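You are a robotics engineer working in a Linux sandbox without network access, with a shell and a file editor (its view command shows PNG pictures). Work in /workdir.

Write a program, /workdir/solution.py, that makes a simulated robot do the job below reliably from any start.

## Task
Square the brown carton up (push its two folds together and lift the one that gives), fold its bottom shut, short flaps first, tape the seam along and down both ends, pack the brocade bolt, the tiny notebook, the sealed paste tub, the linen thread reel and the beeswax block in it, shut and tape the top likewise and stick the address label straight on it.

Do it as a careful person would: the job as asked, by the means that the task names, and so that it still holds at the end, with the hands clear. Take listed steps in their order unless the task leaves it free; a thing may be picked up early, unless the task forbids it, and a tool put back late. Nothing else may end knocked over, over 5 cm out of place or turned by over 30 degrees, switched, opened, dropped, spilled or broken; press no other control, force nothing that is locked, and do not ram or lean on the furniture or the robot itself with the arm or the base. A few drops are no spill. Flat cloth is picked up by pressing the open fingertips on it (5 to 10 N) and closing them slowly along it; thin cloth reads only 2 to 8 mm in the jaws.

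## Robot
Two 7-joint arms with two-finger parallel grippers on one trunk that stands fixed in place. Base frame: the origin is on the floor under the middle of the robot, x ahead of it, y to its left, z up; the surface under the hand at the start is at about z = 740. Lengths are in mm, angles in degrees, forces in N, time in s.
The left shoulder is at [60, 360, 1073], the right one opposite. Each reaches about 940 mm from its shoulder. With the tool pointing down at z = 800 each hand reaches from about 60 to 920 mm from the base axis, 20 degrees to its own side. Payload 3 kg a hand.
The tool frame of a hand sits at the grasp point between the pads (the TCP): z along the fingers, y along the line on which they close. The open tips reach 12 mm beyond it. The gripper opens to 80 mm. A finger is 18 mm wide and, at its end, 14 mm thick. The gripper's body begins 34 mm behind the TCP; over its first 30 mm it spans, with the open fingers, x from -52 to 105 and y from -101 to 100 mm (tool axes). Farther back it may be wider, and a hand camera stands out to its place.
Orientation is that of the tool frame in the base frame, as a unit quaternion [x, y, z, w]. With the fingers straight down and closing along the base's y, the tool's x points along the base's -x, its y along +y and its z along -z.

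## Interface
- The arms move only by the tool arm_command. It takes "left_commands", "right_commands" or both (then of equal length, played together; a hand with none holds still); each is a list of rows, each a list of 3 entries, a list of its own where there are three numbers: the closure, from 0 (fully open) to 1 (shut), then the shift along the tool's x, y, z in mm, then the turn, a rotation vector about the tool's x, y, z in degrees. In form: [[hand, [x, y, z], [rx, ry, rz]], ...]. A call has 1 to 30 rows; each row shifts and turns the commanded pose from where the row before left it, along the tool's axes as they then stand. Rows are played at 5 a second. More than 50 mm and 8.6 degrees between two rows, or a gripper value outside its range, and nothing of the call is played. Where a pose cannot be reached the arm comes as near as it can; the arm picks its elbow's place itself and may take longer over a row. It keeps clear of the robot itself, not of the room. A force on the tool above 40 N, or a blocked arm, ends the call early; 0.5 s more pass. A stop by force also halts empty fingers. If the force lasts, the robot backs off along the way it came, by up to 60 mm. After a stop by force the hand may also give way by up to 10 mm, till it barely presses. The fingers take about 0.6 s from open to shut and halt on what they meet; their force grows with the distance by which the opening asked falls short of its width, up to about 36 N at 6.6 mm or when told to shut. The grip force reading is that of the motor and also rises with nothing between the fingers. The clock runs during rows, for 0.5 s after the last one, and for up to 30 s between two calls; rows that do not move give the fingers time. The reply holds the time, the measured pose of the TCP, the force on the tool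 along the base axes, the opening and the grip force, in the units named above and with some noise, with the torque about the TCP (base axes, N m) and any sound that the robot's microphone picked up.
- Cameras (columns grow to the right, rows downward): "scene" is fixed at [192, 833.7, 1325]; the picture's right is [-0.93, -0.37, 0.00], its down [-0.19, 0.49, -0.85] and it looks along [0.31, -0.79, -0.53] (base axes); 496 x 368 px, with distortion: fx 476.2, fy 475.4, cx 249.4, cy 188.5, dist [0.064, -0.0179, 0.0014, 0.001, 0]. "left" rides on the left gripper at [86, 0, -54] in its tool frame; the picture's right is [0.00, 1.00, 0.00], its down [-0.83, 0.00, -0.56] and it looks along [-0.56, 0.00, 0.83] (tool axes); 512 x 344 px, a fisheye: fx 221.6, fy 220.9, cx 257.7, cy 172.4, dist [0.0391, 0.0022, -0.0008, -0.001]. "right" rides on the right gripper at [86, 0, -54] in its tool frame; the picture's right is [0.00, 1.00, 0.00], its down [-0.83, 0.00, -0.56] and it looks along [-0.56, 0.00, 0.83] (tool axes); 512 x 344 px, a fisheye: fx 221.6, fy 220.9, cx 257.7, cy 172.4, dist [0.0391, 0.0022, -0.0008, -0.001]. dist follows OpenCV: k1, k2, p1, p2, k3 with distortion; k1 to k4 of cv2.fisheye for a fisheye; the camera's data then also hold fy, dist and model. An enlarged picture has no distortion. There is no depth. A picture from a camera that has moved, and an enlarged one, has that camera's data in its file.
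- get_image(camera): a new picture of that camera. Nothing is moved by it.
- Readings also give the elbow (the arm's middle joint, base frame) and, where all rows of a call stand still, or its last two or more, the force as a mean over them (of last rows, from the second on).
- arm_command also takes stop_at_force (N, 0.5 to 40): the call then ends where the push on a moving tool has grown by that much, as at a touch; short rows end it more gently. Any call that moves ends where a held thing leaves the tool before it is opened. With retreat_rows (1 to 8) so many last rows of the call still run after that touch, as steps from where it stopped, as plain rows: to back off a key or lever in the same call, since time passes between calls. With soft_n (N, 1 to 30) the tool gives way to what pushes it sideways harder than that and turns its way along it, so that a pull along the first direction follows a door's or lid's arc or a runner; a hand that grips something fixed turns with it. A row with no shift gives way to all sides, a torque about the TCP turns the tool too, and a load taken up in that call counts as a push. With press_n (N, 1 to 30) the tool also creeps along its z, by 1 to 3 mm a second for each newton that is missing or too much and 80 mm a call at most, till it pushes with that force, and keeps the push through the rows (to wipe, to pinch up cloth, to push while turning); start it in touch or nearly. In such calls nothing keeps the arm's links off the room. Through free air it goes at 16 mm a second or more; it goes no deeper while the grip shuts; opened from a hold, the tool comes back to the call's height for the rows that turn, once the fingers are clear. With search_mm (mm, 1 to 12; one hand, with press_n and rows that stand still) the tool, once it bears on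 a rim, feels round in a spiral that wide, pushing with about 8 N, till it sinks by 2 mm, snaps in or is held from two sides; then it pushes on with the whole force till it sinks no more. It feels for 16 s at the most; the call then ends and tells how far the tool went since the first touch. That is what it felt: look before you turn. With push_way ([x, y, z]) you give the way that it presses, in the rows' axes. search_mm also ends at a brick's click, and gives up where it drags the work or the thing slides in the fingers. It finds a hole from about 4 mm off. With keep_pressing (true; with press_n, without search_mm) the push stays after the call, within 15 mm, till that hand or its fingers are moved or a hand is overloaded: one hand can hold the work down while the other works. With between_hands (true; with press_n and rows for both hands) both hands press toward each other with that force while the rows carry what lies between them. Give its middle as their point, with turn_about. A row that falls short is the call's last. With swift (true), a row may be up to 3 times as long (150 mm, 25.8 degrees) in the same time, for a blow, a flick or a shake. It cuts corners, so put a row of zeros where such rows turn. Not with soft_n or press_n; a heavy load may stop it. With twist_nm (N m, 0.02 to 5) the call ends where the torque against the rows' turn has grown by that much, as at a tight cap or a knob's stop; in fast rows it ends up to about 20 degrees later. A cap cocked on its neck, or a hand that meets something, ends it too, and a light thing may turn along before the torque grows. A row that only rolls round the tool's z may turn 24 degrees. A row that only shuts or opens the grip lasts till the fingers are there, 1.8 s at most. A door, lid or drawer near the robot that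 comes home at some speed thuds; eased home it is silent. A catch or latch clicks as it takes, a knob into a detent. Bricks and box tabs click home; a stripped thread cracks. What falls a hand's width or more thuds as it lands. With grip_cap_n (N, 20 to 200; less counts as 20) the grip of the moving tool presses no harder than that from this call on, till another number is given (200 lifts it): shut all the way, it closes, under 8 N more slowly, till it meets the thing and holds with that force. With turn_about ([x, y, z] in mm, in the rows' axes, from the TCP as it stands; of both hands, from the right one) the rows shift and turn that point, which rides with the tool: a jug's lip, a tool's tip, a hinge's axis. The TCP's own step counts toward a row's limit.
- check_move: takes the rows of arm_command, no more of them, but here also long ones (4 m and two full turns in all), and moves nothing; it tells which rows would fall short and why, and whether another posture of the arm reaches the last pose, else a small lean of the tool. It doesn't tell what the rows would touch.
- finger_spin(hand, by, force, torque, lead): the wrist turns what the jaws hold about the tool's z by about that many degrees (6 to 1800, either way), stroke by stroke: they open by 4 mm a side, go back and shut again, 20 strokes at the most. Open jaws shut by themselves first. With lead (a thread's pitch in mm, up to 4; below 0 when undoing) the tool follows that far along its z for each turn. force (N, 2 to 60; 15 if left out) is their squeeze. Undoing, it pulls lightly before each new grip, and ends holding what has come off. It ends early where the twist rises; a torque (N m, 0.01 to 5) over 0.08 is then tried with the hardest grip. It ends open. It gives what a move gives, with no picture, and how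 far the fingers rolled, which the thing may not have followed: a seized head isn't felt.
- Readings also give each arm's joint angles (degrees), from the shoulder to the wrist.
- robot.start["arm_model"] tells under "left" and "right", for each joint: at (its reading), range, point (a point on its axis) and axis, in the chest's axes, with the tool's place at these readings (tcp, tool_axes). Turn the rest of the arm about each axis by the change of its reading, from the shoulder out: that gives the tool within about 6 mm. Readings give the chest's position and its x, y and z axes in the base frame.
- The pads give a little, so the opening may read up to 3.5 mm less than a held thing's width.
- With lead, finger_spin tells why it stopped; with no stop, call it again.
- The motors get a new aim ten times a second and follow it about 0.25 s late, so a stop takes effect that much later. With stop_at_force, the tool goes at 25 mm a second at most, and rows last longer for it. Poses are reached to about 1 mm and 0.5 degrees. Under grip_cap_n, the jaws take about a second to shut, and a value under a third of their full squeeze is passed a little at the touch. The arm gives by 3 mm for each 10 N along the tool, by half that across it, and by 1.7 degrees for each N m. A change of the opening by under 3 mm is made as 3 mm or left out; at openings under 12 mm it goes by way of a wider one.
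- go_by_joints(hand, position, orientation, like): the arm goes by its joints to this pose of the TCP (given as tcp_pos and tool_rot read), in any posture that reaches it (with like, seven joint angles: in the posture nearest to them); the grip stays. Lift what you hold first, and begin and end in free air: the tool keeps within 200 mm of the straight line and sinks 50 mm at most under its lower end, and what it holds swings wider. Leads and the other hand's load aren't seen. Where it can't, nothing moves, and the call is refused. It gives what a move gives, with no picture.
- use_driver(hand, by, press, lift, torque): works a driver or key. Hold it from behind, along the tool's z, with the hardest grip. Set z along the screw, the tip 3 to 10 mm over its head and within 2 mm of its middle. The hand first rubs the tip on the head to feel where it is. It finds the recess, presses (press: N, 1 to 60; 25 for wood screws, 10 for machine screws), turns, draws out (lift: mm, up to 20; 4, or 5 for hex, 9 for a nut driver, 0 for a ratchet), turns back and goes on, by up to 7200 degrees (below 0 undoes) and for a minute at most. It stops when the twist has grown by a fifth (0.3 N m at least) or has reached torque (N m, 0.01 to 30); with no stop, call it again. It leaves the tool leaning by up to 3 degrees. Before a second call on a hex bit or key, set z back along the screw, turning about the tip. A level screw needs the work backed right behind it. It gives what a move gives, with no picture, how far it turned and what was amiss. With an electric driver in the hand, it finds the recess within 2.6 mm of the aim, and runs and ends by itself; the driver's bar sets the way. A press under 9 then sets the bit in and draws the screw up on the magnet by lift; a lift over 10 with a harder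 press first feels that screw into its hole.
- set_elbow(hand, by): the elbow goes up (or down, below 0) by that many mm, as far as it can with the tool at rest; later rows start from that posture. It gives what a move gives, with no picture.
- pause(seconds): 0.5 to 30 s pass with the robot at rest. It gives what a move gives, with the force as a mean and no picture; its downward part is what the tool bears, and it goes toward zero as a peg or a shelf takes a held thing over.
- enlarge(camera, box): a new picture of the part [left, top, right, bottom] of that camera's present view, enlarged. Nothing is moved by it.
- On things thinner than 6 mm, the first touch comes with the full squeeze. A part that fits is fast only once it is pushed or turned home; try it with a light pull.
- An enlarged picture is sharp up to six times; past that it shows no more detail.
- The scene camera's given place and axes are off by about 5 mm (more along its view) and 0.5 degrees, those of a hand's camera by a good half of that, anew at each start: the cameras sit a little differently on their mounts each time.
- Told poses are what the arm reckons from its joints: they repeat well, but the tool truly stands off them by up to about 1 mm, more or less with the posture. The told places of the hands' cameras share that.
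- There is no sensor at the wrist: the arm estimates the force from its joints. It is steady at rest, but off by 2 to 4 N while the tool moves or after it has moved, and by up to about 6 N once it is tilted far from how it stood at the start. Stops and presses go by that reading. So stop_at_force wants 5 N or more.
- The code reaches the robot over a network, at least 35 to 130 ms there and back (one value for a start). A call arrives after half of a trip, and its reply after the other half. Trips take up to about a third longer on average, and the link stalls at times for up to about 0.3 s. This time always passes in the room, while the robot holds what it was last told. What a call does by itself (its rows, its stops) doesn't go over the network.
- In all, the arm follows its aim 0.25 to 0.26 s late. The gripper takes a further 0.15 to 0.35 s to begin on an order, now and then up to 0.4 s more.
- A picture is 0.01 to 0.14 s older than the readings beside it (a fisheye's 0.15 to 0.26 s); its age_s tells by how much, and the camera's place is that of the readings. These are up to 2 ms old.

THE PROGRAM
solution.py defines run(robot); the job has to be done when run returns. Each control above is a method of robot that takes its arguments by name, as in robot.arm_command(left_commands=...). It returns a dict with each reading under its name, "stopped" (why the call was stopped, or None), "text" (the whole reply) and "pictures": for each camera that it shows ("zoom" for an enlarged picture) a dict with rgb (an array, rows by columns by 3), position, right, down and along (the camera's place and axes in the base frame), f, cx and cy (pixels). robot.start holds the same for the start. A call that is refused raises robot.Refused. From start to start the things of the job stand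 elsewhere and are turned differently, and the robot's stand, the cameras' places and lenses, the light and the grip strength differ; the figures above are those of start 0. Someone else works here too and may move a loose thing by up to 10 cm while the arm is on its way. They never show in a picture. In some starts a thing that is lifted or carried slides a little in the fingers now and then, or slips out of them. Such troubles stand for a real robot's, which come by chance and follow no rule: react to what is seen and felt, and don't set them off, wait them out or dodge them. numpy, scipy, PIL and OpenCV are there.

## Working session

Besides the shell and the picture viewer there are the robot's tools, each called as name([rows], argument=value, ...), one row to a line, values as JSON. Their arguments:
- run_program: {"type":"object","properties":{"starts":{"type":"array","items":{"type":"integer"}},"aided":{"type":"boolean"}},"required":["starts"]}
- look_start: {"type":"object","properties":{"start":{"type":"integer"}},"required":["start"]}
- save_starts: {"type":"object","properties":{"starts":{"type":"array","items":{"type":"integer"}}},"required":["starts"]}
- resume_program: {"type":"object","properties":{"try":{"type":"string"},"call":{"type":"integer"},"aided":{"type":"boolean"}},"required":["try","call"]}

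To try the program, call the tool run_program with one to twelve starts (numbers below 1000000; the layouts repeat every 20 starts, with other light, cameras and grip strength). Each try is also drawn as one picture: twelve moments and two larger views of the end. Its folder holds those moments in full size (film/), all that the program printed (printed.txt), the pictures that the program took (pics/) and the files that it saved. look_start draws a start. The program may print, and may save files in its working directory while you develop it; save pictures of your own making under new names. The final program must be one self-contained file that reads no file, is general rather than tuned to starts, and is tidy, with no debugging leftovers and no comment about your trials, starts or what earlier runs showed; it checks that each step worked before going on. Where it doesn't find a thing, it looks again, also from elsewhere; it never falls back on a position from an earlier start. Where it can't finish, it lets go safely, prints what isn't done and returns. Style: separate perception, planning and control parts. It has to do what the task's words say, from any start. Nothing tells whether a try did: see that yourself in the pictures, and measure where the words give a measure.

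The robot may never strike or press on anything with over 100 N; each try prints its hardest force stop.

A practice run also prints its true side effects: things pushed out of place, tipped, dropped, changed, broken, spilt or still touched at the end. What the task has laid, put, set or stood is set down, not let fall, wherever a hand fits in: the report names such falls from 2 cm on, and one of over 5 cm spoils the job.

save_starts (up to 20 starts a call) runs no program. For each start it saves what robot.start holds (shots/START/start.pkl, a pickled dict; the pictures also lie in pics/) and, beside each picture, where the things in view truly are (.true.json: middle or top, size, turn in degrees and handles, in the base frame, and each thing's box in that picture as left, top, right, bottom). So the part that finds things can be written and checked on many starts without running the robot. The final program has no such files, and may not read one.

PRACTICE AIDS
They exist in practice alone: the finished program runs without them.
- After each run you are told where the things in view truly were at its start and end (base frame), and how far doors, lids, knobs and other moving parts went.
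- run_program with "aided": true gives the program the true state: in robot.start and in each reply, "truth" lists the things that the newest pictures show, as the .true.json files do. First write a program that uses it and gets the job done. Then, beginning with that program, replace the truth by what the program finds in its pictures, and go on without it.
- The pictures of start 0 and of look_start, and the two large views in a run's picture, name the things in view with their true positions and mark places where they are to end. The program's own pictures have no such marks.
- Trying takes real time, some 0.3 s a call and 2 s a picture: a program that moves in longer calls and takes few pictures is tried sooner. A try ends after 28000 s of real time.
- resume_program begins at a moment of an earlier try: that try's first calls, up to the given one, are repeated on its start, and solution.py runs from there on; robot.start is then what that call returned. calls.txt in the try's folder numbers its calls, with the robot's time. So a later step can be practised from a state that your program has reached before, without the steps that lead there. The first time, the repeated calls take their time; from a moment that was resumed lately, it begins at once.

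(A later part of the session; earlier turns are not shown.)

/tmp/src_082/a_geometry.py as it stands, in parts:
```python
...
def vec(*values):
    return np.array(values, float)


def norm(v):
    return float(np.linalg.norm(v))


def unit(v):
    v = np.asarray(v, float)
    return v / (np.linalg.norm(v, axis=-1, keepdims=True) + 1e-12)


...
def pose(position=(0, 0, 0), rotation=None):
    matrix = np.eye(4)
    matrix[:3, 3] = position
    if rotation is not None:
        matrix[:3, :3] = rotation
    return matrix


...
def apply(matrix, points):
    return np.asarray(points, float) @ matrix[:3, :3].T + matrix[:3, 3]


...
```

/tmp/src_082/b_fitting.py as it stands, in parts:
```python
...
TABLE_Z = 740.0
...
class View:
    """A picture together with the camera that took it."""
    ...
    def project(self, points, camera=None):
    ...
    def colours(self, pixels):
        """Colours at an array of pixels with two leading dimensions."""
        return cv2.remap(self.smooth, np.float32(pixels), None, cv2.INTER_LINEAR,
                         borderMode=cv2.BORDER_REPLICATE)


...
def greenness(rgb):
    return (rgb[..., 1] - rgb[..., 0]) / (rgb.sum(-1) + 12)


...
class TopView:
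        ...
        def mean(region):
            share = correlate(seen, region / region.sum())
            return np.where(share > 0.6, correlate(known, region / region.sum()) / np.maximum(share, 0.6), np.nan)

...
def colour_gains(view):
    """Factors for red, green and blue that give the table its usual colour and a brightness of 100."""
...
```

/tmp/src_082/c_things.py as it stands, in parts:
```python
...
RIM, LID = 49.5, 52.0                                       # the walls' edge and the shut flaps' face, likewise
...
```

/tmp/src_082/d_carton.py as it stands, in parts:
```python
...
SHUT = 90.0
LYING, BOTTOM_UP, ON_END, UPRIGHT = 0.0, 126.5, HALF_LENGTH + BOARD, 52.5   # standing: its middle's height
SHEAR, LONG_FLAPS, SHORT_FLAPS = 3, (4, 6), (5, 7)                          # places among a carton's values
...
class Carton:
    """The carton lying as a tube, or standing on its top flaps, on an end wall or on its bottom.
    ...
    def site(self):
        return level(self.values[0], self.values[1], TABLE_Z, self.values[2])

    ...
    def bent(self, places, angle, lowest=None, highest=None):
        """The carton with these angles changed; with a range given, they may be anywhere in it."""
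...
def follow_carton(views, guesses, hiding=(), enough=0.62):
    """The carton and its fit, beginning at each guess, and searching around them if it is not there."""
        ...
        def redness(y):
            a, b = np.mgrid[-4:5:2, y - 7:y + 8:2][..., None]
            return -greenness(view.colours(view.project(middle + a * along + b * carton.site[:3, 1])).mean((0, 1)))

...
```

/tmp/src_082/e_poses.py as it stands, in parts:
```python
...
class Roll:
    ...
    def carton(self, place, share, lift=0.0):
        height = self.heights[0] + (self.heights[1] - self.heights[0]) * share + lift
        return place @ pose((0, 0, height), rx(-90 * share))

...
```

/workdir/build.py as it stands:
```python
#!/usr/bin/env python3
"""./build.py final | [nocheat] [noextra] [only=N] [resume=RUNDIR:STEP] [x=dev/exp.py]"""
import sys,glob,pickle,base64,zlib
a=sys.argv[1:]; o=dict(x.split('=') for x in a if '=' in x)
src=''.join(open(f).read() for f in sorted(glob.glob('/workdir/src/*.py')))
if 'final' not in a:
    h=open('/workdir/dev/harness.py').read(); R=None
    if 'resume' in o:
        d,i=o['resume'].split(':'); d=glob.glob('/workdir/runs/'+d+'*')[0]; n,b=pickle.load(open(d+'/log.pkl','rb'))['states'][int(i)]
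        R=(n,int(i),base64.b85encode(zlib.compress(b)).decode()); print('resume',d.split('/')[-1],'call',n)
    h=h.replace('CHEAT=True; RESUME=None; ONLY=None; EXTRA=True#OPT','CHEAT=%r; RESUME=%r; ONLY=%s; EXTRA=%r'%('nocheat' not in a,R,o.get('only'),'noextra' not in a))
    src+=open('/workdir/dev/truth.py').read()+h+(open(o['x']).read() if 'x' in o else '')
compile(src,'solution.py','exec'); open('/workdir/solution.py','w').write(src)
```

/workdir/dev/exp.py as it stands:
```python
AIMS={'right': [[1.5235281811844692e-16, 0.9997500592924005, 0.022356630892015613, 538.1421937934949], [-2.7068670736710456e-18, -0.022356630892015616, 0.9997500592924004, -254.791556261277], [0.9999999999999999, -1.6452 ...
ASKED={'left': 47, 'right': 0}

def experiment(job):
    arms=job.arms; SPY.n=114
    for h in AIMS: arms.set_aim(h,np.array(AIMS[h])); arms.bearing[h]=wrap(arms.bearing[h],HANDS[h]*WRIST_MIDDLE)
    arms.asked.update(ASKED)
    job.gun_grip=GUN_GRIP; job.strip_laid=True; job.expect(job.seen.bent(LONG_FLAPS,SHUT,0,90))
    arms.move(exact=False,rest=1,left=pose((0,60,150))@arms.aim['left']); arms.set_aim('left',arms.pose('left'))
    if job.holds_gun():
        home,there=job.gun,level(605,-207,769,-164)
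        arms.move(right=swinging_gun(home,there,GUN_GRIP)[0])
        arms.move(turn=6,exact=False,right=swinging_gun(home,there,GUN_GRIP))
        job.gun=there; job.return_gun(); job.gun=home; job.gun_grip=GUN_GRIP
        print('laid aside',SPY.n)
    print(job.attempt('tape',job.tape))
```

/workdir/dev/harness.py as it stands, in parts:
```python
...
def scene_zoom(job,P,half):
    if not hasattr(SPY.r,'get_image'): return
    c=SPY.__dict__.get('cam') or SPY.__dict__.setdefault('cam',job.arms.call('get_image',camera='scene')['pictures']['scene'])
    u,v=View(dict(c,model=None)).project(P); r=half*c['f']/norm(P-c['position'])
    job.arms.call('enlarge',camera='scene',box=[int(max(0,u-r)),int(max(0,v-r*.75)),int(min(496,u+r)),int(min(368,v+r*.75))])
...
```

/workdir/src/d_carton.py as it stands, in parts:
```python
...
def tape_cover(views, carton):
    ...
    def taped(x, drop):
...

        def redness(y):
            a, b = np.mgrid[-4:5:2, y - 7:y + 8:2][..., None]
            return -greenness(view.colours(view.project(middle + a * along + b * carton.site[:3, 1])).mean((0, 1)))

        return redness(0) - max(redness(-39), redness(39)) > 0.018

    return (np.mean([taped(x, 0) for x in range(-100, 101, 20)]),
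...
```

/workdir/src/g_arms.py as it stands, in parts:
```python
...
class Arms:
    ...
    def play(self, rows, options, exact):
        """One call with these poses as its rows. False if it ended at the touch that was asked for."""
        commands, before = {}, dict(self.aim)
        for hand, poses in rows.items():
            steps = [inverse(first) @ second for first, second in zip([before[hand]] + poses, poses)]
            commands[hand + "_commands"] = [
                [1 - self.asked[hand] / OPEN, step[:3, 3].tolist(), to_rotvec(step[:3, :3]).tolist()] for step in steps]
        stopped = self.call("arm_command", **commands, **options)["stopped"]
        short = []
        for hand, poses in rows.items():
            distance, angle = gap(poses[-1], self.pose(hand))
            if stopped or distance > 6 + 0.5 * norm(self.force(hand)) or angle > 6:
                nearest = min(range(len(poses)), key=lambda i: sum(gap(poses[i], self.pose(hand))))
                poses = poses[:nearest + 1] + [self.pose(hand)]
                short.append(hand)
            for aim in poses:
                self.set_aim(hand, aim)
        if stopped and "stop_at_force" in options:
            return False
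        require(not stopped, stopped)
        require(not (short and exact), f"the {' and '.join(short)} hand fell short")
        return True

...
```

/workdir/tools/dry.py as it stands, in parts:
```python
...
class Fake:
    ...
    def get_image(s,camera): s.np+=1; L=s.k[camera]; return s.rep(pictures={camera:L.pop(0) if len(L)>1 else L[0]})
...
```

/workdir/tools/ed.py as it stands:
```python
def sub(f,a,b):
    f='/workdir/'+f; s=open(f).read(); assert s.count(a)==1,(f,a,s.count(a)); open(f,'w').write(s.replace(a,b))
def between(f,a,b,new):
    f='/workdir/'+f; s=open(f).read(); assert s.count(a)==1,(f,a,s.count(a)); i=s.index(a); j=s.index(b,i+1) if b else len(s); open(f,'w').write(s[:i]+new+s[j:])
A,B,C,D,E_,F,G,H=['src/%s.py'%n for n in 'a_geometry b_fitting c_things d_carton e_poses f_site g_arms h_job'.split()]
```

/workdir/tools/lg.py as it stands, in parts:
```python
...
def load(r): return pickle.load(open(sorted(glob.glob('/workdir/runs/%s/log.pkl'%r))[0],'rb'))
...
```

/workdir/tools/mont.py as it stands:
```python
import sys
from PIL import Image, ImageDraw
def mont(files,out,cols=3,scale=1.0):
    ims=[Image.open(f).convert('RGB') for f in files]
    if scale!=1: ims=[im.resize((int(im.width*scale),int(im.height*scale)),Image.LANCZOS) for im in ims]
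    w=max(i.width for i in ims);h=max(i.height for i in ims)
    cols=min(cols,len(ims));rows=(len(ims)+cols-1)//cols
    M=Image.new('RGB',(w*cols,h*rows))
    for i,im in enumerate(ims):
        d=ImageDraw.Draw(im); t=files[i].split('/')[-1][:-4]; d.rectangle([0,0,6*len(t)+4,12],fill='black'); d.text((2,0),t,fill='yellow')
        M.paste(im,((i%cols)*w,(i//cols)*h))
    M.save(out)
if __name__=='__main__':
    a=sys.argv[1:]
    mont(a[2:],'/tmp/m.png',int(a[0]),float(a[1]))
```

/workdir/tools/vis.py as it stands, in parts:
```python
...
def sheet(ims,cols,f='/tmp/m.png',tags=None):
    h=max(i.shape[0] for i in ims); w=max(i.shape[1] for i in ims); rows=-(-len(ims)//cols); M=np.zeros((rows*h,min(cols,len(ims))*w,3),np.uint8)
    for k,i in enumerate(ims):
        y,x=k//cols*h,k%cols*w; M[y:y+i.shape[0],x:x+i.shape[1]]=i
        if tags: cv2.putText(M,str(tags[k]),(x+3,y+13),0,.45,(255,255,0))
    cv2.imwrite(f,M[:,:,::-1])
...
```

```bash
cd /workdir; cat > tools/final.py <<'EOF'
"""python3 tools/final.py 'RUNPAT' : strips -> /tmp/m.png ; packing / label views -> /tmp/m2.png (final runs, from pics/)"""
exec(open('/workdir/tools/lg.py').read())
import json,os,shutil
from PIL import Image
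from multiprocessing import Pool
def shot(f):
    p=json.load(open(f[:-4]+'.json')); p['rgb']=np.asarray(Image.open(f).convert('RGB')); return p
def shots(r):
    return sorted((int(os.path.basename(f).split('_')[0]),os.path.basename(f).split('_')[1][:-4],f) for f in glob.glob('/workdir/runs/%s/pics/*.png'%r) if 'scene' not in f)
def face(v,site,stance):
    s,y=np.meshgrid(np.arange(-217,217,1.1),np.arange(-50,50,1.1),indexing='xy')
    top=stance+LID; x=np.clip(s,-113,113); z=top-(np.abs(s)-np.abs(x))
    return cv2.remap(v.rgb,np.float32(v.project(apply(site,np.stack([x,y,z],-1)))),None,cv2.INTER_CUBIC),s
def one(r):
    S=shots(r); pos={n:np.array(json.load(open(f[:-4]+'.json'))['position']) for n,h,f in S}
    g={h:colour_gains(View(shot(f))) for n,h,f in S if n in(2,3)}
    out=[]
    for (n,h,f),(m,k,e) in zip(S,S[1:]):
        if m==n+1 and h=='left' and k=='right' and 480<norm(pos[n]-pos[m])<580:
            for stance in (BOTTOM_UP,UPRIGHT):
                if abs(pos[m][2]-(TABLE_Z+stance+LID+190))<8:
                    vs=[View(shot(f),None,g['left']),View(shot(e),None,g['right'])]
                    d=unit(np.array(shot(e)['along'])[:2]); mid=pos[m][:2]+275*d; yaw=math.degrees(math.atan2(d[1],d[0]))-25
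                    c,found=follow_carton(vs,[Carton(stance,vec(*mid,yaw,90,90,90,90,90)).bent(LONG_FLAPS,SHUT)],(),0.4)
                    a,s=face(vs[0],c.site,stance); b,_=face(vs[1],c.site,stance)
                    im=np.where((s>0)[...,None],a,b)*np.where(abs(s)>116,2.4,1.1)[...,None]
                    out.append((np.clip(im,0,255).astype(np.uint8),r[9:]+' #%d %s'%(n,'bottom' if stance==BOTTOM_UP else 'top')))
    end=sorted(glob.glob('/workdir/runs/%s/film/*'%r))
    return out,[shot(S[-1][2])['rgb']]
if __name__=='__main__':
    R=[f.split('/')[-1] for f in sorted(glob.glob('/workdir/runs/'+sys.argv[1]))]
    res=Pool(4).map(one,R)
    sheet([im for _,e in res for im in e],4,tags=[r[9:] for r in R]); shutil.copy('/tmp/m.png','/tmp/m2.png')
    sheet([im for o,_ in res for im,_ in o],4,tags=[t for o,_ in res for _,t in o])
EOF
time python3 tools/final.py '082_*'; ls runs/082_start409/film
```

```text
00_0s.png
01_59s.png
02_90s.png
03_134s.png
04_180s.png
05_263s.png
06_334s.png
07_468s.png
08_582s.png
09_805s.png
10_946s.png
11_1056s.png
real	0m9.956s
user	0m16.266s
sys	0m0.470s
```

View /tmp/m.png

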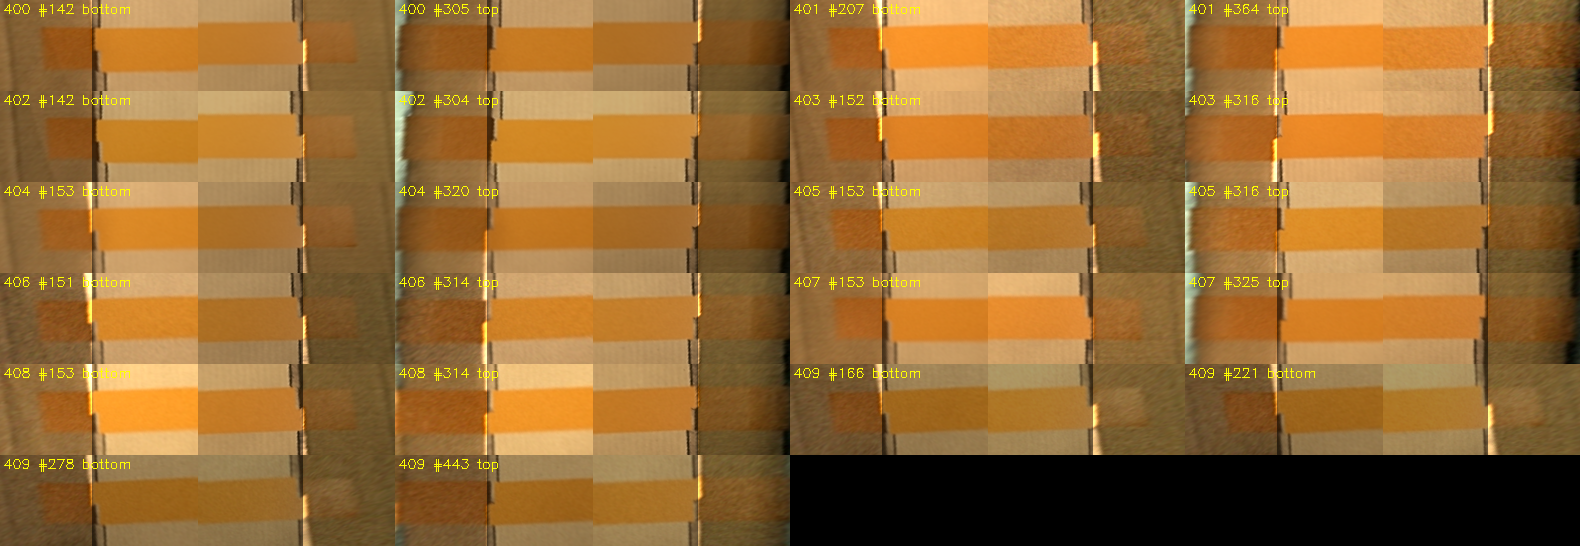

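```bash
cd /workdir; grep -n "^def greenness" -A6 src/*.py | cut -d- -f3-; grep -n "^def brownness" -A4 src/*.py | cut -d- -f3-; cat > /tmp/t1.py <<'EOF'
__name__='x'
exec(open('/workdir/tools/final.py').read())
def pairs(r):
    S=shots(r); pos={n:np.array(json.load(open(f[:-4]+'.json'))['position']) for n,h,f in S}
    g={h:colour_gains(View(shot(f))) for n,h,f in S if n in(2,3)}
    out=[]
    for (n,h,f),(m,k,e) in zip(S,S[1:]):
        if m==n+1 and h=='left' and k=='right' and 480<norm(pos[n]-pos[m])<580:
            for stance in (BOTTOM_UP,UPRIGHT):
                if abs(pos[m][2]-(TABLE_Z+stance+LID+190))<8:
                    vs=[View(shot(f),None,g['left']),View(shot(e),None,g['right'])]
                    d=unit(np.array(shot(e)['along'])[:2]); mid=pos[m][:2]+275*d; yaw=math.degrees(math.atan2(d[1],d[0]))-25
                    c,found=follow_carton(vs,[Carton(stance,vec(*mid,yaw,90,90,90,90,90)).bent(LONG_FLAPS,SHUT)],(),0.4)
                    out.append((r,n,vs,c))
    return out
def feats(views,carton,x,drop):
    middle = apply(carton.site, (x, 0, carton.stance + LID - drop))
    normal, along = carton.site[:3, [0, 2] if drop else [2, 0]].T
    normal = normal * (np.sign(x) if drop else 1)
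    view = max(views, key=lambda v: normal @ (v.pose[:3, 3] - middle) / norm(v.pose[:3, 3] - middle) ** 3)
    def col(y):
        a, b = np.mgrid[-4:5:2, y - 7:y + 8:2][..., None]
        return view.colours(view.project(middle + a * along + b * carton.site[:3, 1])).mean((0, 1))
    c=[col(y) for y in(0,-39,39)]
    red=[-greenness(k) for k in c]; lum=[np.log(k[0]) for k in c]
    return '%3d/%3d/%3d'%(1000*(red[0]-max(red[1:])),1000*(red[0]-np.mean(red[1:])),100*(lum[0]-np.mean(lum[1:])))
for r in [f.split('/')[-1] for f in sorted(glob.glob('/workdir/runs/082_*'))]:
    for r,n,vs,c in pairs(r):
        print(r[9:],n,'B' if c.stance==BOTTOM_UP else 'T','far',*[feats(vs,c,113,k) for k in(16,33)],'near',*[feats(vs,c,-113,k) for k in(16,33)],*(['bare']+[feats(vs,c,e*113,78) for e in(1,-1)] if c.stance==BOTTOM_UP else []), 'top',min((feats(vs,c,x,0) for x in range(-100,101,20)),key=lambda s:int(s[:3])))
EOF
python3 /tmp/t1.py
```

```text
src/b_fitting.py:72:def greenness(rgb):
    return (rgb[..., 1] - rgb[..., 0]) / (rgb.sum(-1) + 12)


def likeness(rgb, green, brown, green_spread, brown_spread):
    """From 0 to 1: how near the colours are to this greenness and brownness."""
    return np.exp(-((greenness(rgb) - green) / green_spread) ** 2 - ((brownness(rgb) - brown) / brown_spread) ** 2)
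src/b_fitting.py:67:def brownness(rgb):
    """About 0.02 on the table, 0.15 on the boards and 0.22 on the carton, in light and in shade."""
    return (rgb[..., 0] - rgb[..., 2]) / (rgb.sum(-1) + 12)


400 142 B far  67/ 68/ 10  58/ 60/  9 near 114/117/  3 110/114/ 10 bare   0/  0/  0   0/  0/  1 top  80/ 83/  9
400 305 T far  74/ 75/ 10  71/ 72/ 10 near 106/106/  0 101/101/  5 top  87/ 87/  8
401 207 B far  61/ 61/ 13  56/ 58/ 10 near 109/109/  4  99/102/ 10 bare   0/  1/ -1  -1/  0/ -2 top  94/ 97/ 10
401 364 T far  69/ 72/ 11  67/ 74/ 12 near 123/123/  0 113/115/  6 top 101/101/  5
402 142 B far  51/ 53/ 11  48/ 49/ 11 near 105/105/  7 105/105/  9 bare   0/  1/  0   0/  0/  0 top  79/ 82/ 14
402 304 T far  59/ 60/ 12  57/ 58/ 12 near 107/107/  2 102/103/  5 top  80/ 83/ 13
403 152 B far  63/ 70/ 11  56/ 58/ 10 near 112/114/  3 104/105/  9 bare   7/  9/ -1  -4/ -2/ -1 top  95/100/  6
403 316 T far  63/ 64/ 12  58/ 62/  7 near 112/115/ -2 105/106/  4 top 102/104/  5
404 153 B far  54/ 54/ 10  49/ 50/ 11 near  99/101/ -1  98/100/  6 bare   0/  1/  0   0/  1/  0 top  67/ 69/ 13
404 320 T far  75/ 75/  7  68/ 69/  7 near 105/106/ -6 105/106/  0 top  80/ 80/ 11
405 153 B far  52/ 54/ 12  45/ 45/ 13 near 100/102/  8 101/101/ 11 bare  -3/ -3/  1   0/  0/  0 top  82/ 84/ 14
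405 316 T far  70/ 70/ 12  66/ 68/ 11 near 109/109/  2  99/100/  7 top  88/ 90/ 10
406 151 B far  53/ 54/ 11  54/ 55/ 12 near 105/105/ -1  96/ 98/  6 bare   0/  0/ -2  -1/  1/ -3 top  81/ 84/ 11
406 314 T far  65/ 66/ 12  60/ 61/ 12 near 109/109/ -3  97/ 98/  5 top  86/ 86/  5
407 153 B far  58/ 59/ 10  51/ 53/ 10 near 100/101/  8 100/100/ 11 bare  -4/ -2/  0  -1/  0/ -3 top 100/102/ 16
407 325 T far  75/ 75/  9  59/ 61/ 13 near 115/116/  5 109/110/  7 top 101/104/ 18
408 153 B far  52/ 54/ 13  53/ 53/ 12 near 112/112/  2 108/108/  8 bare   2/  3/  1  -8/ -6/  1 top  97/ 98/ 18
408 314 T far  67/ 68/ 14  60/ 61/ 13 near 126/126/  1 118/118/  6 top 102/103/  9
409 166 B far  21/ 24/ 12  15/ 18/ 16 near  88/ 89/ 10  93/ 95/ 14 bare  -2/ -1/  0   2/  2/  3 top  69/ 73/ 12
409 221 B far  22/ 24/ 11  16/ 18/ 16 near  98/ 99/ 14  94/ 94/ 17 bare  -1/  0/  2  -1/  0/  3 top  66/ 71/ 12
409 278 B far  25/ 26/ 15  23/ 24/ 14 near  94/ 94/ 13  94/ 94/ 19 bare   0/  0/  1   0/  3/  1 top  67/ 73/ 13
409 443 T far  61/ 62/ 11  62/ 63/ 12 near  96/ 96/  8  96/ 96/  9 top  88/ 88/  6
```

View /workdir/runs/082_start401/film.png

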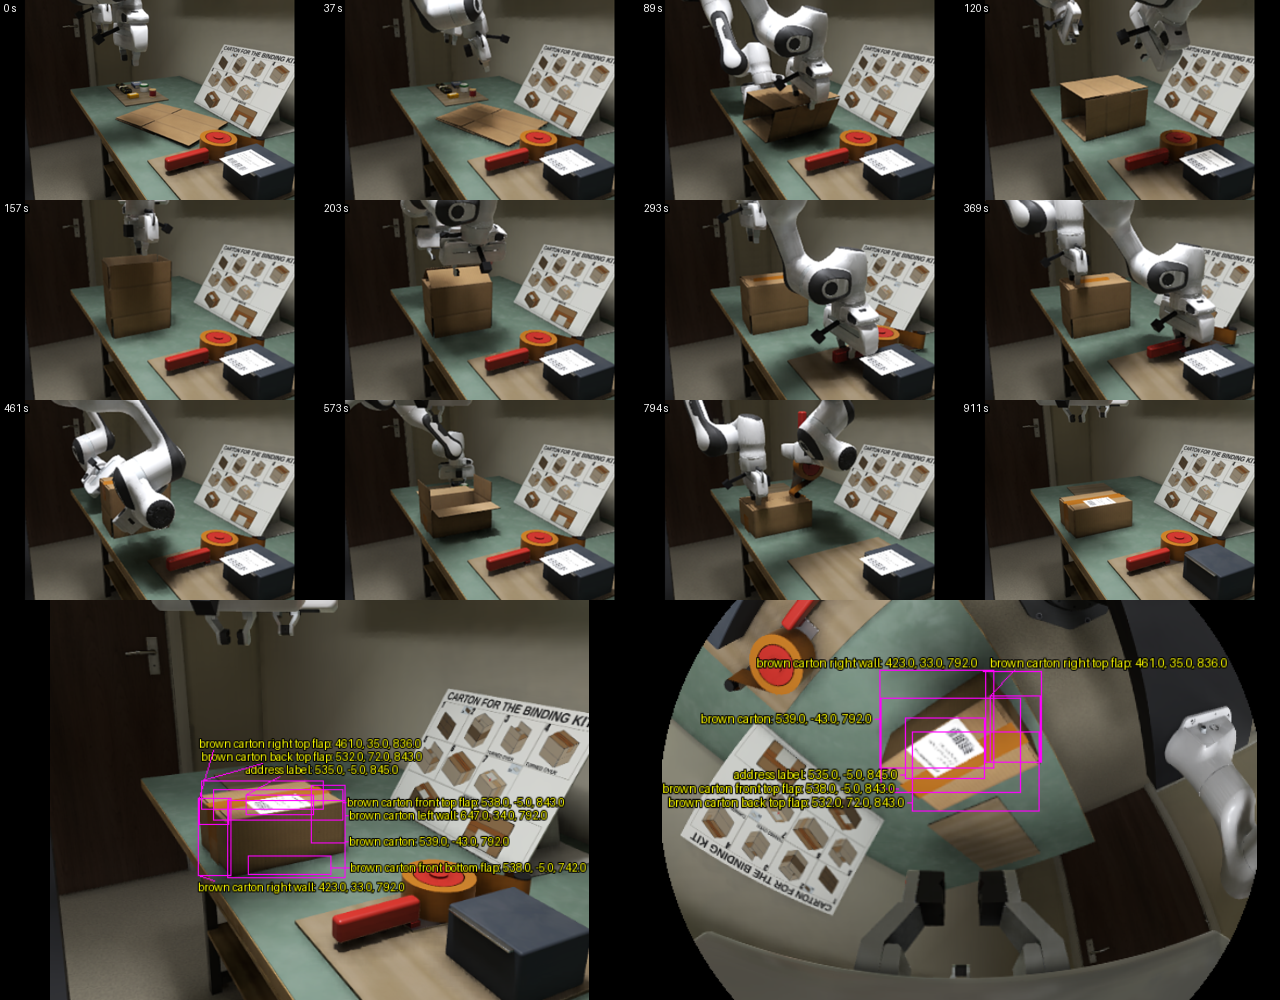

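```bash
cd /workdir; python3 - <<'EOF'
exec(open('tools/ed.py').read())
sub(D,'''        def redness(y):
            a, b = np.mgrid[-4:5:2, y - 7:y + 8:2][..., None]
            return -greenness(view.colours(view.project(middle + a * along + b * carton.site[:3, 1])).mean((0, 1)))

        return redness(0) - max(redness(-39), redness(39)) > 0.018
''','''        def tape_like(y):
            """Tape is redder than the card; seen at a low angle it is less so, but brighter."""
            a, b = np.mgrid[-4:5:2, y - 7:y + 8:2][..., None]
            colour = view.colours(view.project(middle + a * along + b * carton.site[:3, 1])).mean((0, 1))
            return 0.15 * math.log(colour[0] + 4) - greenness(colour)

        return tape_like(0) - max(tape_like(-39), tape_like(39)) > 0.019
''')
EOF
awk '$2>235 && $2<325' runs/082_start401/calls.txt | tr '\n' ';' | sed 's/arm_command/A/g; s/get_image/IMG/g; s/ s / /g'; echo; ls runs/082_start401/pics | grep png | tr '\n' ' ' | cut -c600-1300; ./build.py nocheat only=6; grep -n "only" build.py dev/harness.py | head
```

```text
85 239.3 A;86 239.4 IMG;87 241.5 A;88 243.2 A;89 245.8 A;90 248.0 A;91 249.1 A;92 250.9 A;93 254.7 A;94 260.7 A;95 260.9 IMG;96 262.9 A;97 265.6 A;98 269.9 A;99 271.1 A;100 272.8 A;101 274.3 A;102 276.8 A;103 281.9 A;104 284.3 A;105 285.7 A;106 288.0 A;107 289.1 A;108 290.9 A;109 293.4 A;110 294.9 A;111 297.4 A;112 303.3 A;113 303.4 IMG;114 303.6 IMG;115 312.1 A;116 316.0 A;117 317.8 A;118 318.8 A;119 320.1 A;120 324.3 A;
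217_left.png 218_right.png 227_left.png 228_right.png 235_left.png 236_right.png 240_left.png 244_right.png 250_left.png 255_right.png 261_left.png 266_right.png 272_left.png 276_right.png 283_left.png 287_right.png 299_left.png 300_right.png 308_left.png 309_right.png 319_right.png 321_right.png 326_right.png 335_right.png 364_left.png 365_right.png 369_right.png 376_left.png 391_left.png 392_right.png 393_left.png 394_right.png 
build.py:2:"""./build.py final | [nocheat] [noextra] [only=N] [resume=RUNDIR:STEP] [x=dev/exp.py]"""
build.py:11:    h=h.replace('CHEAT=True; RESUME=None; ONLY=None; EXTRA=True#OPT','CHEAT=%r; RESUME=%r; ONLY=%s; EXTRA=%r'%('nocheat' not in a,R,o.get('only'),'noextra' not in a))
```

```bash
cd /workdir; grep -n "ONLY" dev/harness.py | cut -c1-200; cat tools/tapelog.py | head -20; cat tools/gunlog.py
```

```text
3:CHEAT=True; RESUME=None; ONLY=None; EXTRA=True#OPT
115:        for i,(name,step) in list(enumerate(job.steps()))[first:ONLY]:
"""python3 tools/tapelog.py RUN A B : roller place in the carton's frame (by the hand's pose), forces"""
exec(open('/workdir/tools/lg.py').read())
d=load(sys.argv[1]); a,b=int(sys.argv[2]),int(sys.argv[3])
c=[Carton(**(e['true'][1] if e.get('true') and e['true'][0]<4 else e['got'])) for e in d['log'] if e['kind']=='carton' and e['n']<=a]
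if not c:
    st=state(d,max(k for k,v in d['states'].items() if v[0]<=a)); c=[Carton(**st['job']['guesses'][0][2])]
c=c[-1]; top=c.site@pose((0,0,c.stance+LID)); print(c.values,c.stance)
def rp(M):
    g=inverse(top)@M@inverse(GUN_GRIP); return '%s p%.1f'%(np.round(apply(g,ROLLER),1),math.degrees(math.atan2(-g[0,0],-g[2,0])))
for e in d['log']:
    if e['kind']=='say' and a<=e['n']<=b: print('   ',e['text'])
    if e['kind']=='call' and a<=e['n']<=b and 'aim' in e:
        r=e['r']; o='#%d'%e['n']
        if 'right' in e['aim']: o+=' aim %s is %s F(%s) M%.2f o%.1f'%(rp(e['aim']['right']),rp(P(r,'right')),I(r['right_force']),r['right_torque'][1],r['right_opening'])
        o+=' L(%s) F(%s)'%(I(apply(inverse(top),r['left_tcp_pos'])),I(r['left_force']))
        print(o,' / '.join(e['heard'])[:80])
exec(open('/workdir/tools/lg.py').read())
d=load(sys.argv[1])
for e in d['log']:
    if e['kind']=='call' and int(sys.argv[2])<=e['n']<=int(sys.argv[3]) and 'right' in e.get('aim',{}):
        r=e['r']; M=P(r,'right'); a=e['aim']['right']; t=[t for t in e['truth'] if t['name']=='red tape gun']
        print(e['n'],I(M[:3,3]),'e',np.round(M[:3,3]-a[:3,3],1),'tw',np.round(to_rotvec(M[:3,:3]@a[:3,:3].T)[1],2),'F',I(r['right_force']),'M%.2f'%r['right_torque'][1],'o',r['right_opening'],'q',I(r['right_joint angles']),e['heard'])
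```

run_program(starts=[401], aided=true)

```text
start 401: the program ran to its end; ended at 330 s after 126 calls; force stops 0; side effects: none; picture: runs/083_start401/film.png
truly, at the start (base frame, mm): brown carton middle [636.0, 66.0, 742.0], turned -69.0 degrees; brocade bolt middle [642.0, 475.0, 758.0], turned 0.0 degrees; brown carton inside top [595.0, 50.0, 818.0], turned -69.0 degrees; tiny notebook middle [739.0, 516.0, 755.0], turned -6.0 degrees; sealed paste tub middle [734.0, 411.0, 765.0], turned -2.0 degrees; linen thread reel middle [735.0, 306.0, 765.0], turned -2.0 degrees; beeswax block middle [641.0, 334.0, 756.0], turned 6.0 degrees; address label middle [620.0, -453.0, 821.0], turned -90.0 degrees; brown carton back bottom flap middle [608.0, -106.0, 751.0], turned to 0.0 degrees (shut 90.0, open 0.0); brown carton front bottom flap middle [553.0, 33.0, 742.0], turned to 0.0 degrees (shut 90.0, open 0.0); brown carton left bottom flap middle [544.0, 68.0, 748.0], turned to 0.0 degrees (shut 90.0, open 0.0); brown carton right bottom flap middle [624.0, -138.0, 744.0], turned to -0.0 degrees (shut 90.0, open 0.0); brown carton back wall middle [690.0, -74.0, 751.0], turned to 178.0 degrees (shut 90.0, open 0.0); brown carton left wall middle [624.0, 98.0, 748.0], turned to 2.0 degrees (shut 90.0, open 0.0); goods board middle [684.0, 408.0, 743.0], turned -2.0 degrees; red tape gun middle [631.0, -299.0, 775.0], turned 0.0 degrees
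truly, at the end (base frame, mm): brown carton middle [535.0, -46.0, 866.0], turned -3.0 degrees; brocade bolt middle [642.0, 475.0, 758.0], turned 0.0 degrees; brown carton inside top [539.0, 31.0, 911.0], turned -3.0 degrees; tiny notebook middle [739.0, 516.0, 755.0], turned -6.0 degrees; sealed paste tub middle [734.0, 411.0, 765.0], turned -2.0 degrees; linen thread reel middle [735.0, 306.0, 765.0], turned -2.0 degrees; beeswax block middle [641.0, 334.0, 756.0], turned 6.0 degrees; address label middle [620.0, -453.0, 821.0], turned -90.0 degrees; brown carton right bottom flap middle [616.0, 29.0, 912.0], turned to 91.3 degrees (shut 90.0, open 0.0); brown carton left bottom flap middle [468.0, 33.0, 911.0], turned to 92.7 degrees (shut 90.0, open 0.0); brown carton back bottom flap middle [547.0, 69.0, 917.0], turned to 90.3 degrees (shut 90.0, open 0.0); brown carton right wall middle [654.0, 26.0, 866.0], turned to 87.5 degrees (shut 90.0, open 0.0); brown carton front bottom flap middle [537.0, -8.0, 917.0], turned to 90.3 degrees (shut 90.0, open 0.0); brown carton left wall middle [430.0, 36.0, 866.0], turned to 87.5 degrees (shut 90.0, open 0.0); brown carton back wall middle [549.0, 107.0, 866.0], turned to 92.5 degrees (shut 90.0, open 0.0); brown carton right top flap middle [654.0, 26.0, 782.0], turned to -0.0 degrees (shut 90.0, open 0.0)
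truly, parts that move: brown carton back bottom flap turns from 90 (shut) to 0 (open) degrees: 0 at the start, -0.4 to 90.4 on the way, 90.3 at the end; brown carton front bottom flap turns from 90 (shut) to 0 (open) degrees: 0 at the start, -0.5 to 90.4 on the way, 90.3 at the end; brown carton left bottom flap turns from 90 (shut) to 0 (open) degrees: 0 at the start, 0 to 156.1 on the way, 92.7 at the end; brown carton right bottom flap turns from 90 (shut) to 0 (open) degrees: -0 at the start, -0 to 153.7 on the way, 91.3 at the end; brown carton back wall turns from 90 (shut) to 0 (open) degrees: 178 at the start, 48.3 to 178 on the way, 92.5 at the end; brown carton left wall turns from 90 (shut) to 0 (open) degrees: 2 at the start, 2 to 96.2 on the way, 87.5 at the end; brown carton left top flap turns from 90 (shut) to 0 (open) degrees: 0 at the start, 0 to 0 on the way, 0 at the end; brown carton front top flap turns from 90 (shut) to 0 (open) degrees: 0 at the start, 0 to 1.8 on the way, 1.8 at the end
  #76 carton off [ 0 -1  0 -1  1 13  1 11] 0.96
  #82 carton off [-2  0  1  1  0 14  0 12] 0.73
  #124 carton off [ 0  0  0  0 -1 14  0 12] 0.89
all steps done
clock 329 real 397
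```

```bash
cd /workdir; python3 tools/tapelog.py 083_start401 92 104; cat > solution.py <<'EOF'
def run(robot):
    print(robot.start["text"][:1500])
    robot.get_image(camera="right"); robot.get_image(camera="scene"); robot.enlarge(camera="scene", box=[150,60,350,260])
EOF
```

```text
[540.2  28.6  -3.1  87.9  90.4  91.3  90.3  92.7] 126.5
#92 aim [ 252.3 -335.5 -143.5] p-90.0 is [ 252.6 -336.4 -143.4] p-90.1 F(-1 1 1) M-0.02 o22.1 L(-75 1 12) F(-4 0 22) 
#93 aim [ 172.7 -340.1  -15.8] p-50.0 is [ 173.  -340.9  -15. ] p-50.0 F(1 -3 -7) M0.44 o22.1 L(-75 1 12) F(-4 0 22) 
#94 aim [153.2   1.4  25. ] p27.6 is [154.    0.8  23.7] p27.3 F(-3 2 -9) M0.02 o22.1 L(-75 1 12) F(-4 0 22) 
#96 aim [132.2   1.2 -68. ] p27.6 is [132.3   1.5 -67.7] p27.7 F(-3 3 -8) M0.08 o22.1 L(-75 1 12) F(-4 0 22) 
#97 aim [107.3   1.2   6.3] p33.7 is [113.6  -0.9   3. ] p32.1 F(4 1 -9) M-0.93 o23.5 L(-75 1 12) F(-4 0 22) heard: rip
#98 aim [104.2   0.9  20. ] p0.0 is [103.6   1.6  19.8] p0.3 F(-2 1 -8) M0.19 o22.1 L(-75 1 12) F(-4 -1 22) 
#99 aim [103.2   0.9   9. ] p0.0 is [102.9   1.9  13.1] p0.3 F(-2 1 -1) M0.48 o22.1 L(-75 1 12) F(-3 -1 21) heard: rip
#100 aim [78.2  0.6  9. ] p0.0 is [78.1  2.2 12.9] p0.1 F(-2 2 0) M0.38 o22.1 L(-75 1 12) F(-3 -1 21) heard: rip
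#101 L(-2 59 25) F(-1 3 2) 
#102 L(-2 59 15) F(-6 2 24) 
#103 aim [-111.7   -1.4   10. ] p-12.0 is [-116.9   -0.9   10.8] p-10.8 F(-5 1 -5) M0.66 o22.1 L(-2 59 15) F(-5 2 24) heard: rip, rip, rip
#104 aim [-134.7   -1.7   -6. ] p-62.0 is [-135.8   -1.4   -6.2] p-61.9 F(-4 2 -10) M0.40 o22.1 L(-2 59 15) F(-6 2 24) 
```

resume_program(try="082_start401", call=101)

```text
start 401: the program ran to its end; ended at 275 s after 3 calls; force stops 0; side effects: kit gun is still touched; kit carton back bottom is still touched; kit carton front bottom is still touched; picture: runs/084_start401/film.png
truly, at the start (base frame, mm): brown carton middle [636.0, 66.0, 742.0], turned -69.0 degrees; brocade bolt middle [642.0, 475.0, 758.0], turned 0.0 degrees; brown carton inside top [595.0, 50.0, 818.0], turned -69.0 degrees; tiny notebook middle [739.0, 516.0, 755.0], turned -6.0 degrees; sealed paste tub middle [734.0, 411.0, 765.0], turned -2.0 degrees; linen thread reel middle [735.0, 306.0, 765.0], turned -2.0 degrees; beeswax block middle [641.0, 334.0, 756.0], turned 6.0 degrees; address label middle [620.0, -453.0, 821.0], turned -90.0 degrees; brown carton back bottom flap middle [608.0, -106.0, 751.0], turned to 0.0 degrees (shut 90.0, open 0.0); brown carton front bottom flap middle [553.0, 33.0, 742.0], turned to 0.0 degrees (shut 90.0, open 0.0); brown carton left bottom flap middle [544.0, 68.0, 748.0], turned to 0.0 degrees (shut 90.0, open 0.0); brown carton right bottom flap middle [624.0, -138.0, 744.0], turned to -0.0 degrees (shut 90.0, open 0.0); brown carton back wall middle [690.0, -74.0, 751.0], turned to 178.0 degrees (shut 90.0, open 0.0); brown carton left wall middle [624.0, 98.0, 748.0], turned to 2.0 degrees (shut 90.0, open 0.0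); goods board middle [684.0, 408.0, 743.0], turned -2.0 degrees; red tape gun middle [631.0, -299.0, 775.0], turned 0.0 degrees
truly, at the end (base frame, mm): brown carton middle [533.0, -45.0, 866.0], turned -3.0 degrees; brocade bolt middle [642.0, 475.0, 758.0], turned 0.0 degrees; brown carton inside top [537.0, 31.0, 911.0], turned -3.0 degrees; tiny notebook middle [739.0, 516.0, 755.0], turned -6.0 degrees; sealed paste tub middle [734.0, 411.0, 765.0], turned -2.0 degrees; linen thread reel middle [735.0, 306.0, 765.0], turned -2.0 degrees; beeswax block middle [641.0, 334.0, 756.0], turned 6.0 degrees; address label middle [620.0, -453.0, 821.0], turned -90.0 degrees; brown carton left bottom flap middle [467.0, 34.0, 912.0], turned to 91.5 degrees (shut 90.0, open 0.0); brown carton left wall middle [429.0, 38.0, 866.0], turned to 87.4 degrees (shut 90.0, open 0.0); brown carton front bottom flap middle [535.0, -7.0, 917.0], turned to 90.4 degrees (shut 90.0, open 0.0); brown carton back bottom flap middle [546.0, 69.0, 917.0], turned to 90.4 degrees (shut 90.0, open 0.0); brown carton back wall middle [548.0, 108.0, 866.0], turned to 92.6 degrees (shut 90.0, open 0.0); red tape gun middle [615.0, 26.0, 1030.0], turned 177.0 degrees; brown carton left top flap middle [429.0, 38.0, 782.0], turned to 0.0 degrees (shut 90.0, open 0.0); brown carton front top flap middle [533.0, -44.0, 778.0], turned to 1.3 degrees (shut 90.0, open 0.0)
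truly, parts that move: brown carton back bottom flap turns from 90 (shut) to 0 (open) degrees: 0 at the start, 0 to 90.4 on the way, 90.4 at the end; brown carton front bottom flap turns from 90 (shut) to 0 (open) degrees: 0 at the start, -0.3 to 90.4 on the way, 90.4 at the end; brown carton left bottom flap turns from 90 (shut) to 0 (open) degrees: 0 at the start, 0 to 154 on the way, 91.5 at the end; brown carton right bottom flap turns from 90 (shut) to 0 (open) degrees: -0 at the start, -0 to 154.5 on the way, 91.8 at the end; brown carton back wall turns from 90 (shut) to 0 (open) degrees: 178 at the start, 47.9 to 178 on the way, 92.6 at the end; brown carton left wall turns from 90 (shut) to 0 (open) degrees: 2 at the start, 2 to 132.1 on the way, 87.4 at the end; brown carton left top flap turns from 90 (shut) to 0 (open) degrees: 0 at the start, 0 to 0 on the way, 0 at the end; brown carton back top flap turns from 90 (shut) to 0 (open) degrees: 0 at the start, 0 to 1.4 on the way, 1.4 at the end
clock: 274.3
left_tcp_pos: [464.7, 33.2, 930.8]
left_tool_rot: [0.024, 1.0, 0.0, 0.001]
left_force: [-0.8, -0.1, 1.7]
left_torque: [0.06, 0.11, 0.03]
left_opening: 47.0
left_grasp_force: 0.1
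left_joint angles: [-5.4, 9.8, 44.2, 132.4, -10.5, 40.9, 43.5]
left_elbow: [177.0, 313.0, 1373.9]
right_tcp_pos: [651.0, 24.9, 1133.4]
right_tool_rot: [0.521, 0.479, 0.503, -0.496]
right_force: [-2.6, 1.2, -3.7]
right_torque: [0.65, 0.83, -0.55]
right_opening: 33.3
right_grasp_force: 32.0
right_joint angles: [14.4, 19.4, 5.9, 106.3, 102.2, 70.5, 54.0]
right_elbow: [235.1, -306.0, 1343.9]
right joints allow a turn about the tool's z of: [60.0, -260.0]
chest position: [-0.2, 0.3, 1072.9]
chest axes: [[1.0, 0.0, 0.0], [0.0, 1.0, 0.0], [0.0, 0.0, 1.0]]
heard: rip
stopped in row 3 (left hand): the held thing left the tool; the commanded pose is now the measured one
```

```bash
cd /workdir; ls runs/084_start401/pics; python3 tools/mont.py 2 1 runs/084_start401/pics/00[1-9]*.png runs/084_start401/pics/1*.png 2>/dev/null || python3 tools/mont.py 2 1 runs/084_start401/pics/*.png
```

```text
129_right.json
129_right.png
130_scene.json
130_scene.png
131_zoom.json
131_zoom.png
```

View /tmp/m.png

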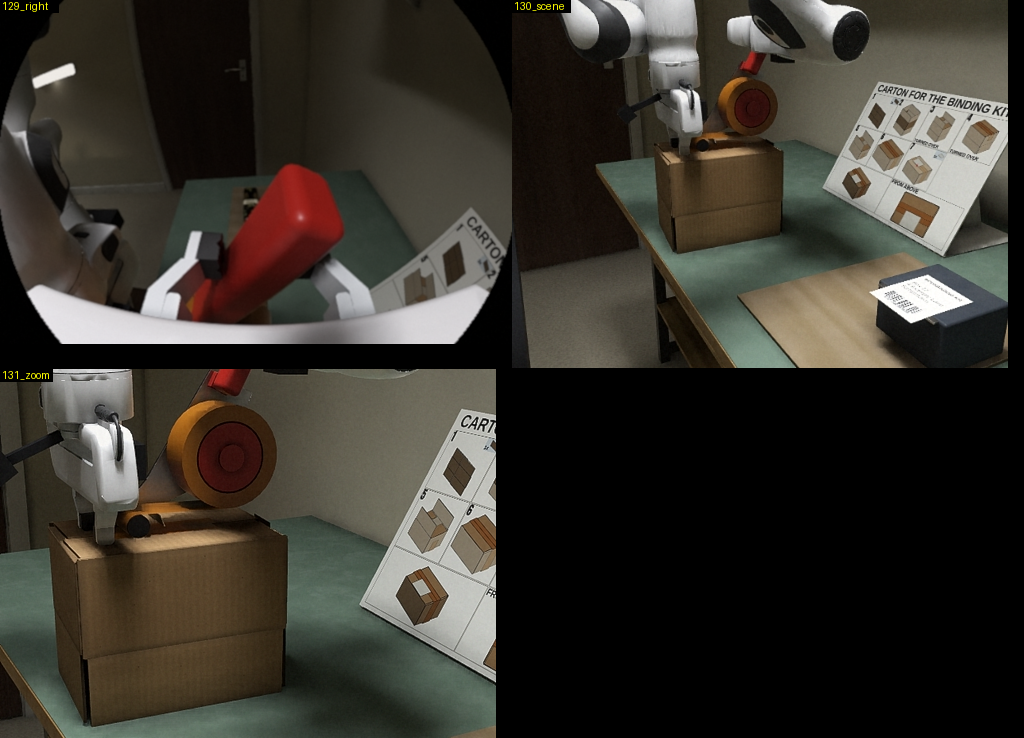

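resume_program(try="082_start401", call=97)

```text
start 401: the program ran to its end; ended at 266 s after 3 calls; force stops 0; side effects: kit gun is still touched; kit carton back bottom is still touched; kit carton front bottom is still touched; picture: runs/085_start401/film.png
truly, at the start (base frame, mm): brown carton middle [636.0, 66.0, 742.0], turned -69.0 degrees; brocade bolt middle [642.0, 475.0, 758.0], turned 0.0 degrees; brown carton inside top [595.0, 50.0, 818.0], turned -69.0 degrees; tiny notebook middle [739.0, 516.0, 755.0], turned -6.0 degrees; sealed paste tub middle [734.0, 411.0, 765.0], turned -2.0 degrees; linen thread reel middle [735.0, 306.0, 765.0], turned -2.0 degrees; beeswax block middle [641.0, 334.0, 756.0], turned 6.0 degrees; address label middle [620.0, -453.0, 821.0], turned -90.0 degrees; brown carton back bottom flap middle [608.0, -106.0, 751.0], turned to 0.0 degrees (shut 90.0, open 0.0); brown carton front bottom flap middle [553.0, 33.0, 742.0], turned to 0.0 degrees (shut 90.0, open 0.0); brown carton left bottom flap middle [544.0, 68.0, 748.0], turned to 0.0 degrees (shut 90.0, open 0.0); brown carton right bottom flap middle [624.0, -138.0, 744.0], turned to -0.0 degrees (shut 90.0, open 0.0); brown carton back wall middle [690.0, -74.0, 751.0], turned to 178.0 degrees (shut 90.0, open 0.0); brown carton left wall middle [624.0, 98.0, 748.0], turned to 2.0 degrees (shut 90.0, open 0.0); goods board middle [684.0, 408.0, 743.0], turned -2.0 degrees; red tape gun middle [631.0, -299.0, 775.0], turned 0.0 degrees
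truly, at the end (base frame, mm): brown carton middle [533.0, -46.0, 866.0], turned -3.0 degrees; brocade bolt middle [642.0, 475.0, 758.0], turned 0.0 degrees; brown carton inside top [537.0, 31.0, 911.0], turned -3.0 degrees; tiny notebook middle [739.0, 516.0, 755.0], turned -6.0 degrees; sealed paste tub middle [734.0, 411.0, 765.0], turned -2.0 degrees; linen thread reel middle [735.0, 306.0, 765.0], turned -2.0 degrees; beeswax block middle [641.0, 334.0, 756.0], turned 6.0 degrees; address label middle [620.0, -453.0, 821.0], turned -90.0 degrees; brown carton left bottom flap middle [467.0, 34.0, 912.0], turned to 91.5 degrees (shut 90.0, open 0.0); red tape gun middle [772.0, 13.0, 1018.0], turned 177.0 degrees; brown carton left wall middle [429.0, 38.0, 866.0], turned to 87.4 degrees (shut 90.0, open 0.0); brown carton front bottom flap middle [535.0, -7.0, 917.0], turned to 90.3 degrees (shut 90.0, open 0.0); brown carton back bottom flap middle [546.0, 69.0, 917.0], turned to 90.4 degrees (shut 90.0, open 0.0); brown carton back wall middle [548.0, 107.0, 866.0], turned to 92.6 degrees (shut 90.0, open 0.0); brown carton left top flap middle [429.0, 38.0, 781.0], turned to 0.0 degrees (shut 90.0, open 0.0); brown carton front top flap middle [533.0, -45.0, 778.0], turned to 1.5 degrees (shut 90.0, open 0.0)
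truly, parts that move: brown carton back bottom flap turns from 90 (shut) to 0 (open) degrees: 0 at the start, 0 to 90.4 on the way, 90.4 at the end; brown carton front bottom flap turns from 90 (shut) to 0 (open) degrees: 0 at the start, -0.3 to 90.4 on the way, 90.3 at the end; brown carton left bottom flap turns from 90 (shut) to 0 (open) degrees: 0 at the start, 0 to 154 on the way, 91.5 at the end; brown carton right bottom flap turns from 90 (shut) to 0 (open) degrees: -0 at the start, -0 to 154.5 on the way, 91.8 at the end; brown carton back wall turns from 90 (shut) to 0 (open) degrees: 178 at the start, 47.9 to 178 on the way, 92.6 at the end; brown carton left wall turns from 90 (shut) to 0 (open) degrees: 2 at the start, 2 to 132.1 on the way, 87.4 at the end; brown carton left top flap turns from 90 (shut) to 0 (open) degrees: 0 at the start, 0 to 0 on the way, 0 at the end; brown carton back top flap turns from 90 (shut) to 0 (open) degrees: 0 at the start, 0 to 1.4 on the way, 1.4 at the end
clock: 265.6
left_tcp_pos: [466.0, 33.4, 930.6]
left_tool_rot: [0.024, 1.0, -0.001, 0.004]
left_force: [-2.9, 1.0, 21.1]
left_torque: [0.0, 0.2, 0.0]
left_opening: 46.2
left_grasp_force: 0.1
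left_joint angles: [-5.4, 9.9, 44.2, 132.4, -10.9, 40.6, 43.7]
left_elbow: [178.0, 313.0, 1373.9]
right_tcp_pos: [769.9, 14.8, 1054.2]
right_tool_rot: [0.627, 0.329, 0.374, -0.599]
right_force: [2.7, 0.4, -7.2]
right_torque: [0.33, -0.93, -0.74]
right_opening: 23.5
right_grasp_force: 32.0
right_joint angles: [12.1, 44.1, 5.1, 78.8, 98.2, 71.3, 85.6]
right_elbow: [331.1, -294.0, 1242.9]
right joints allow a turn about the tool's z of: [30.0, -290.0]
chest position: [-0.3, 0.2, 1072.9]
chest axes: [[1.0, 0.0, 0.0001], [0.0, 1.0, 0.0], [-0.0001, 0.0, 1.0]]
heard: rip
```

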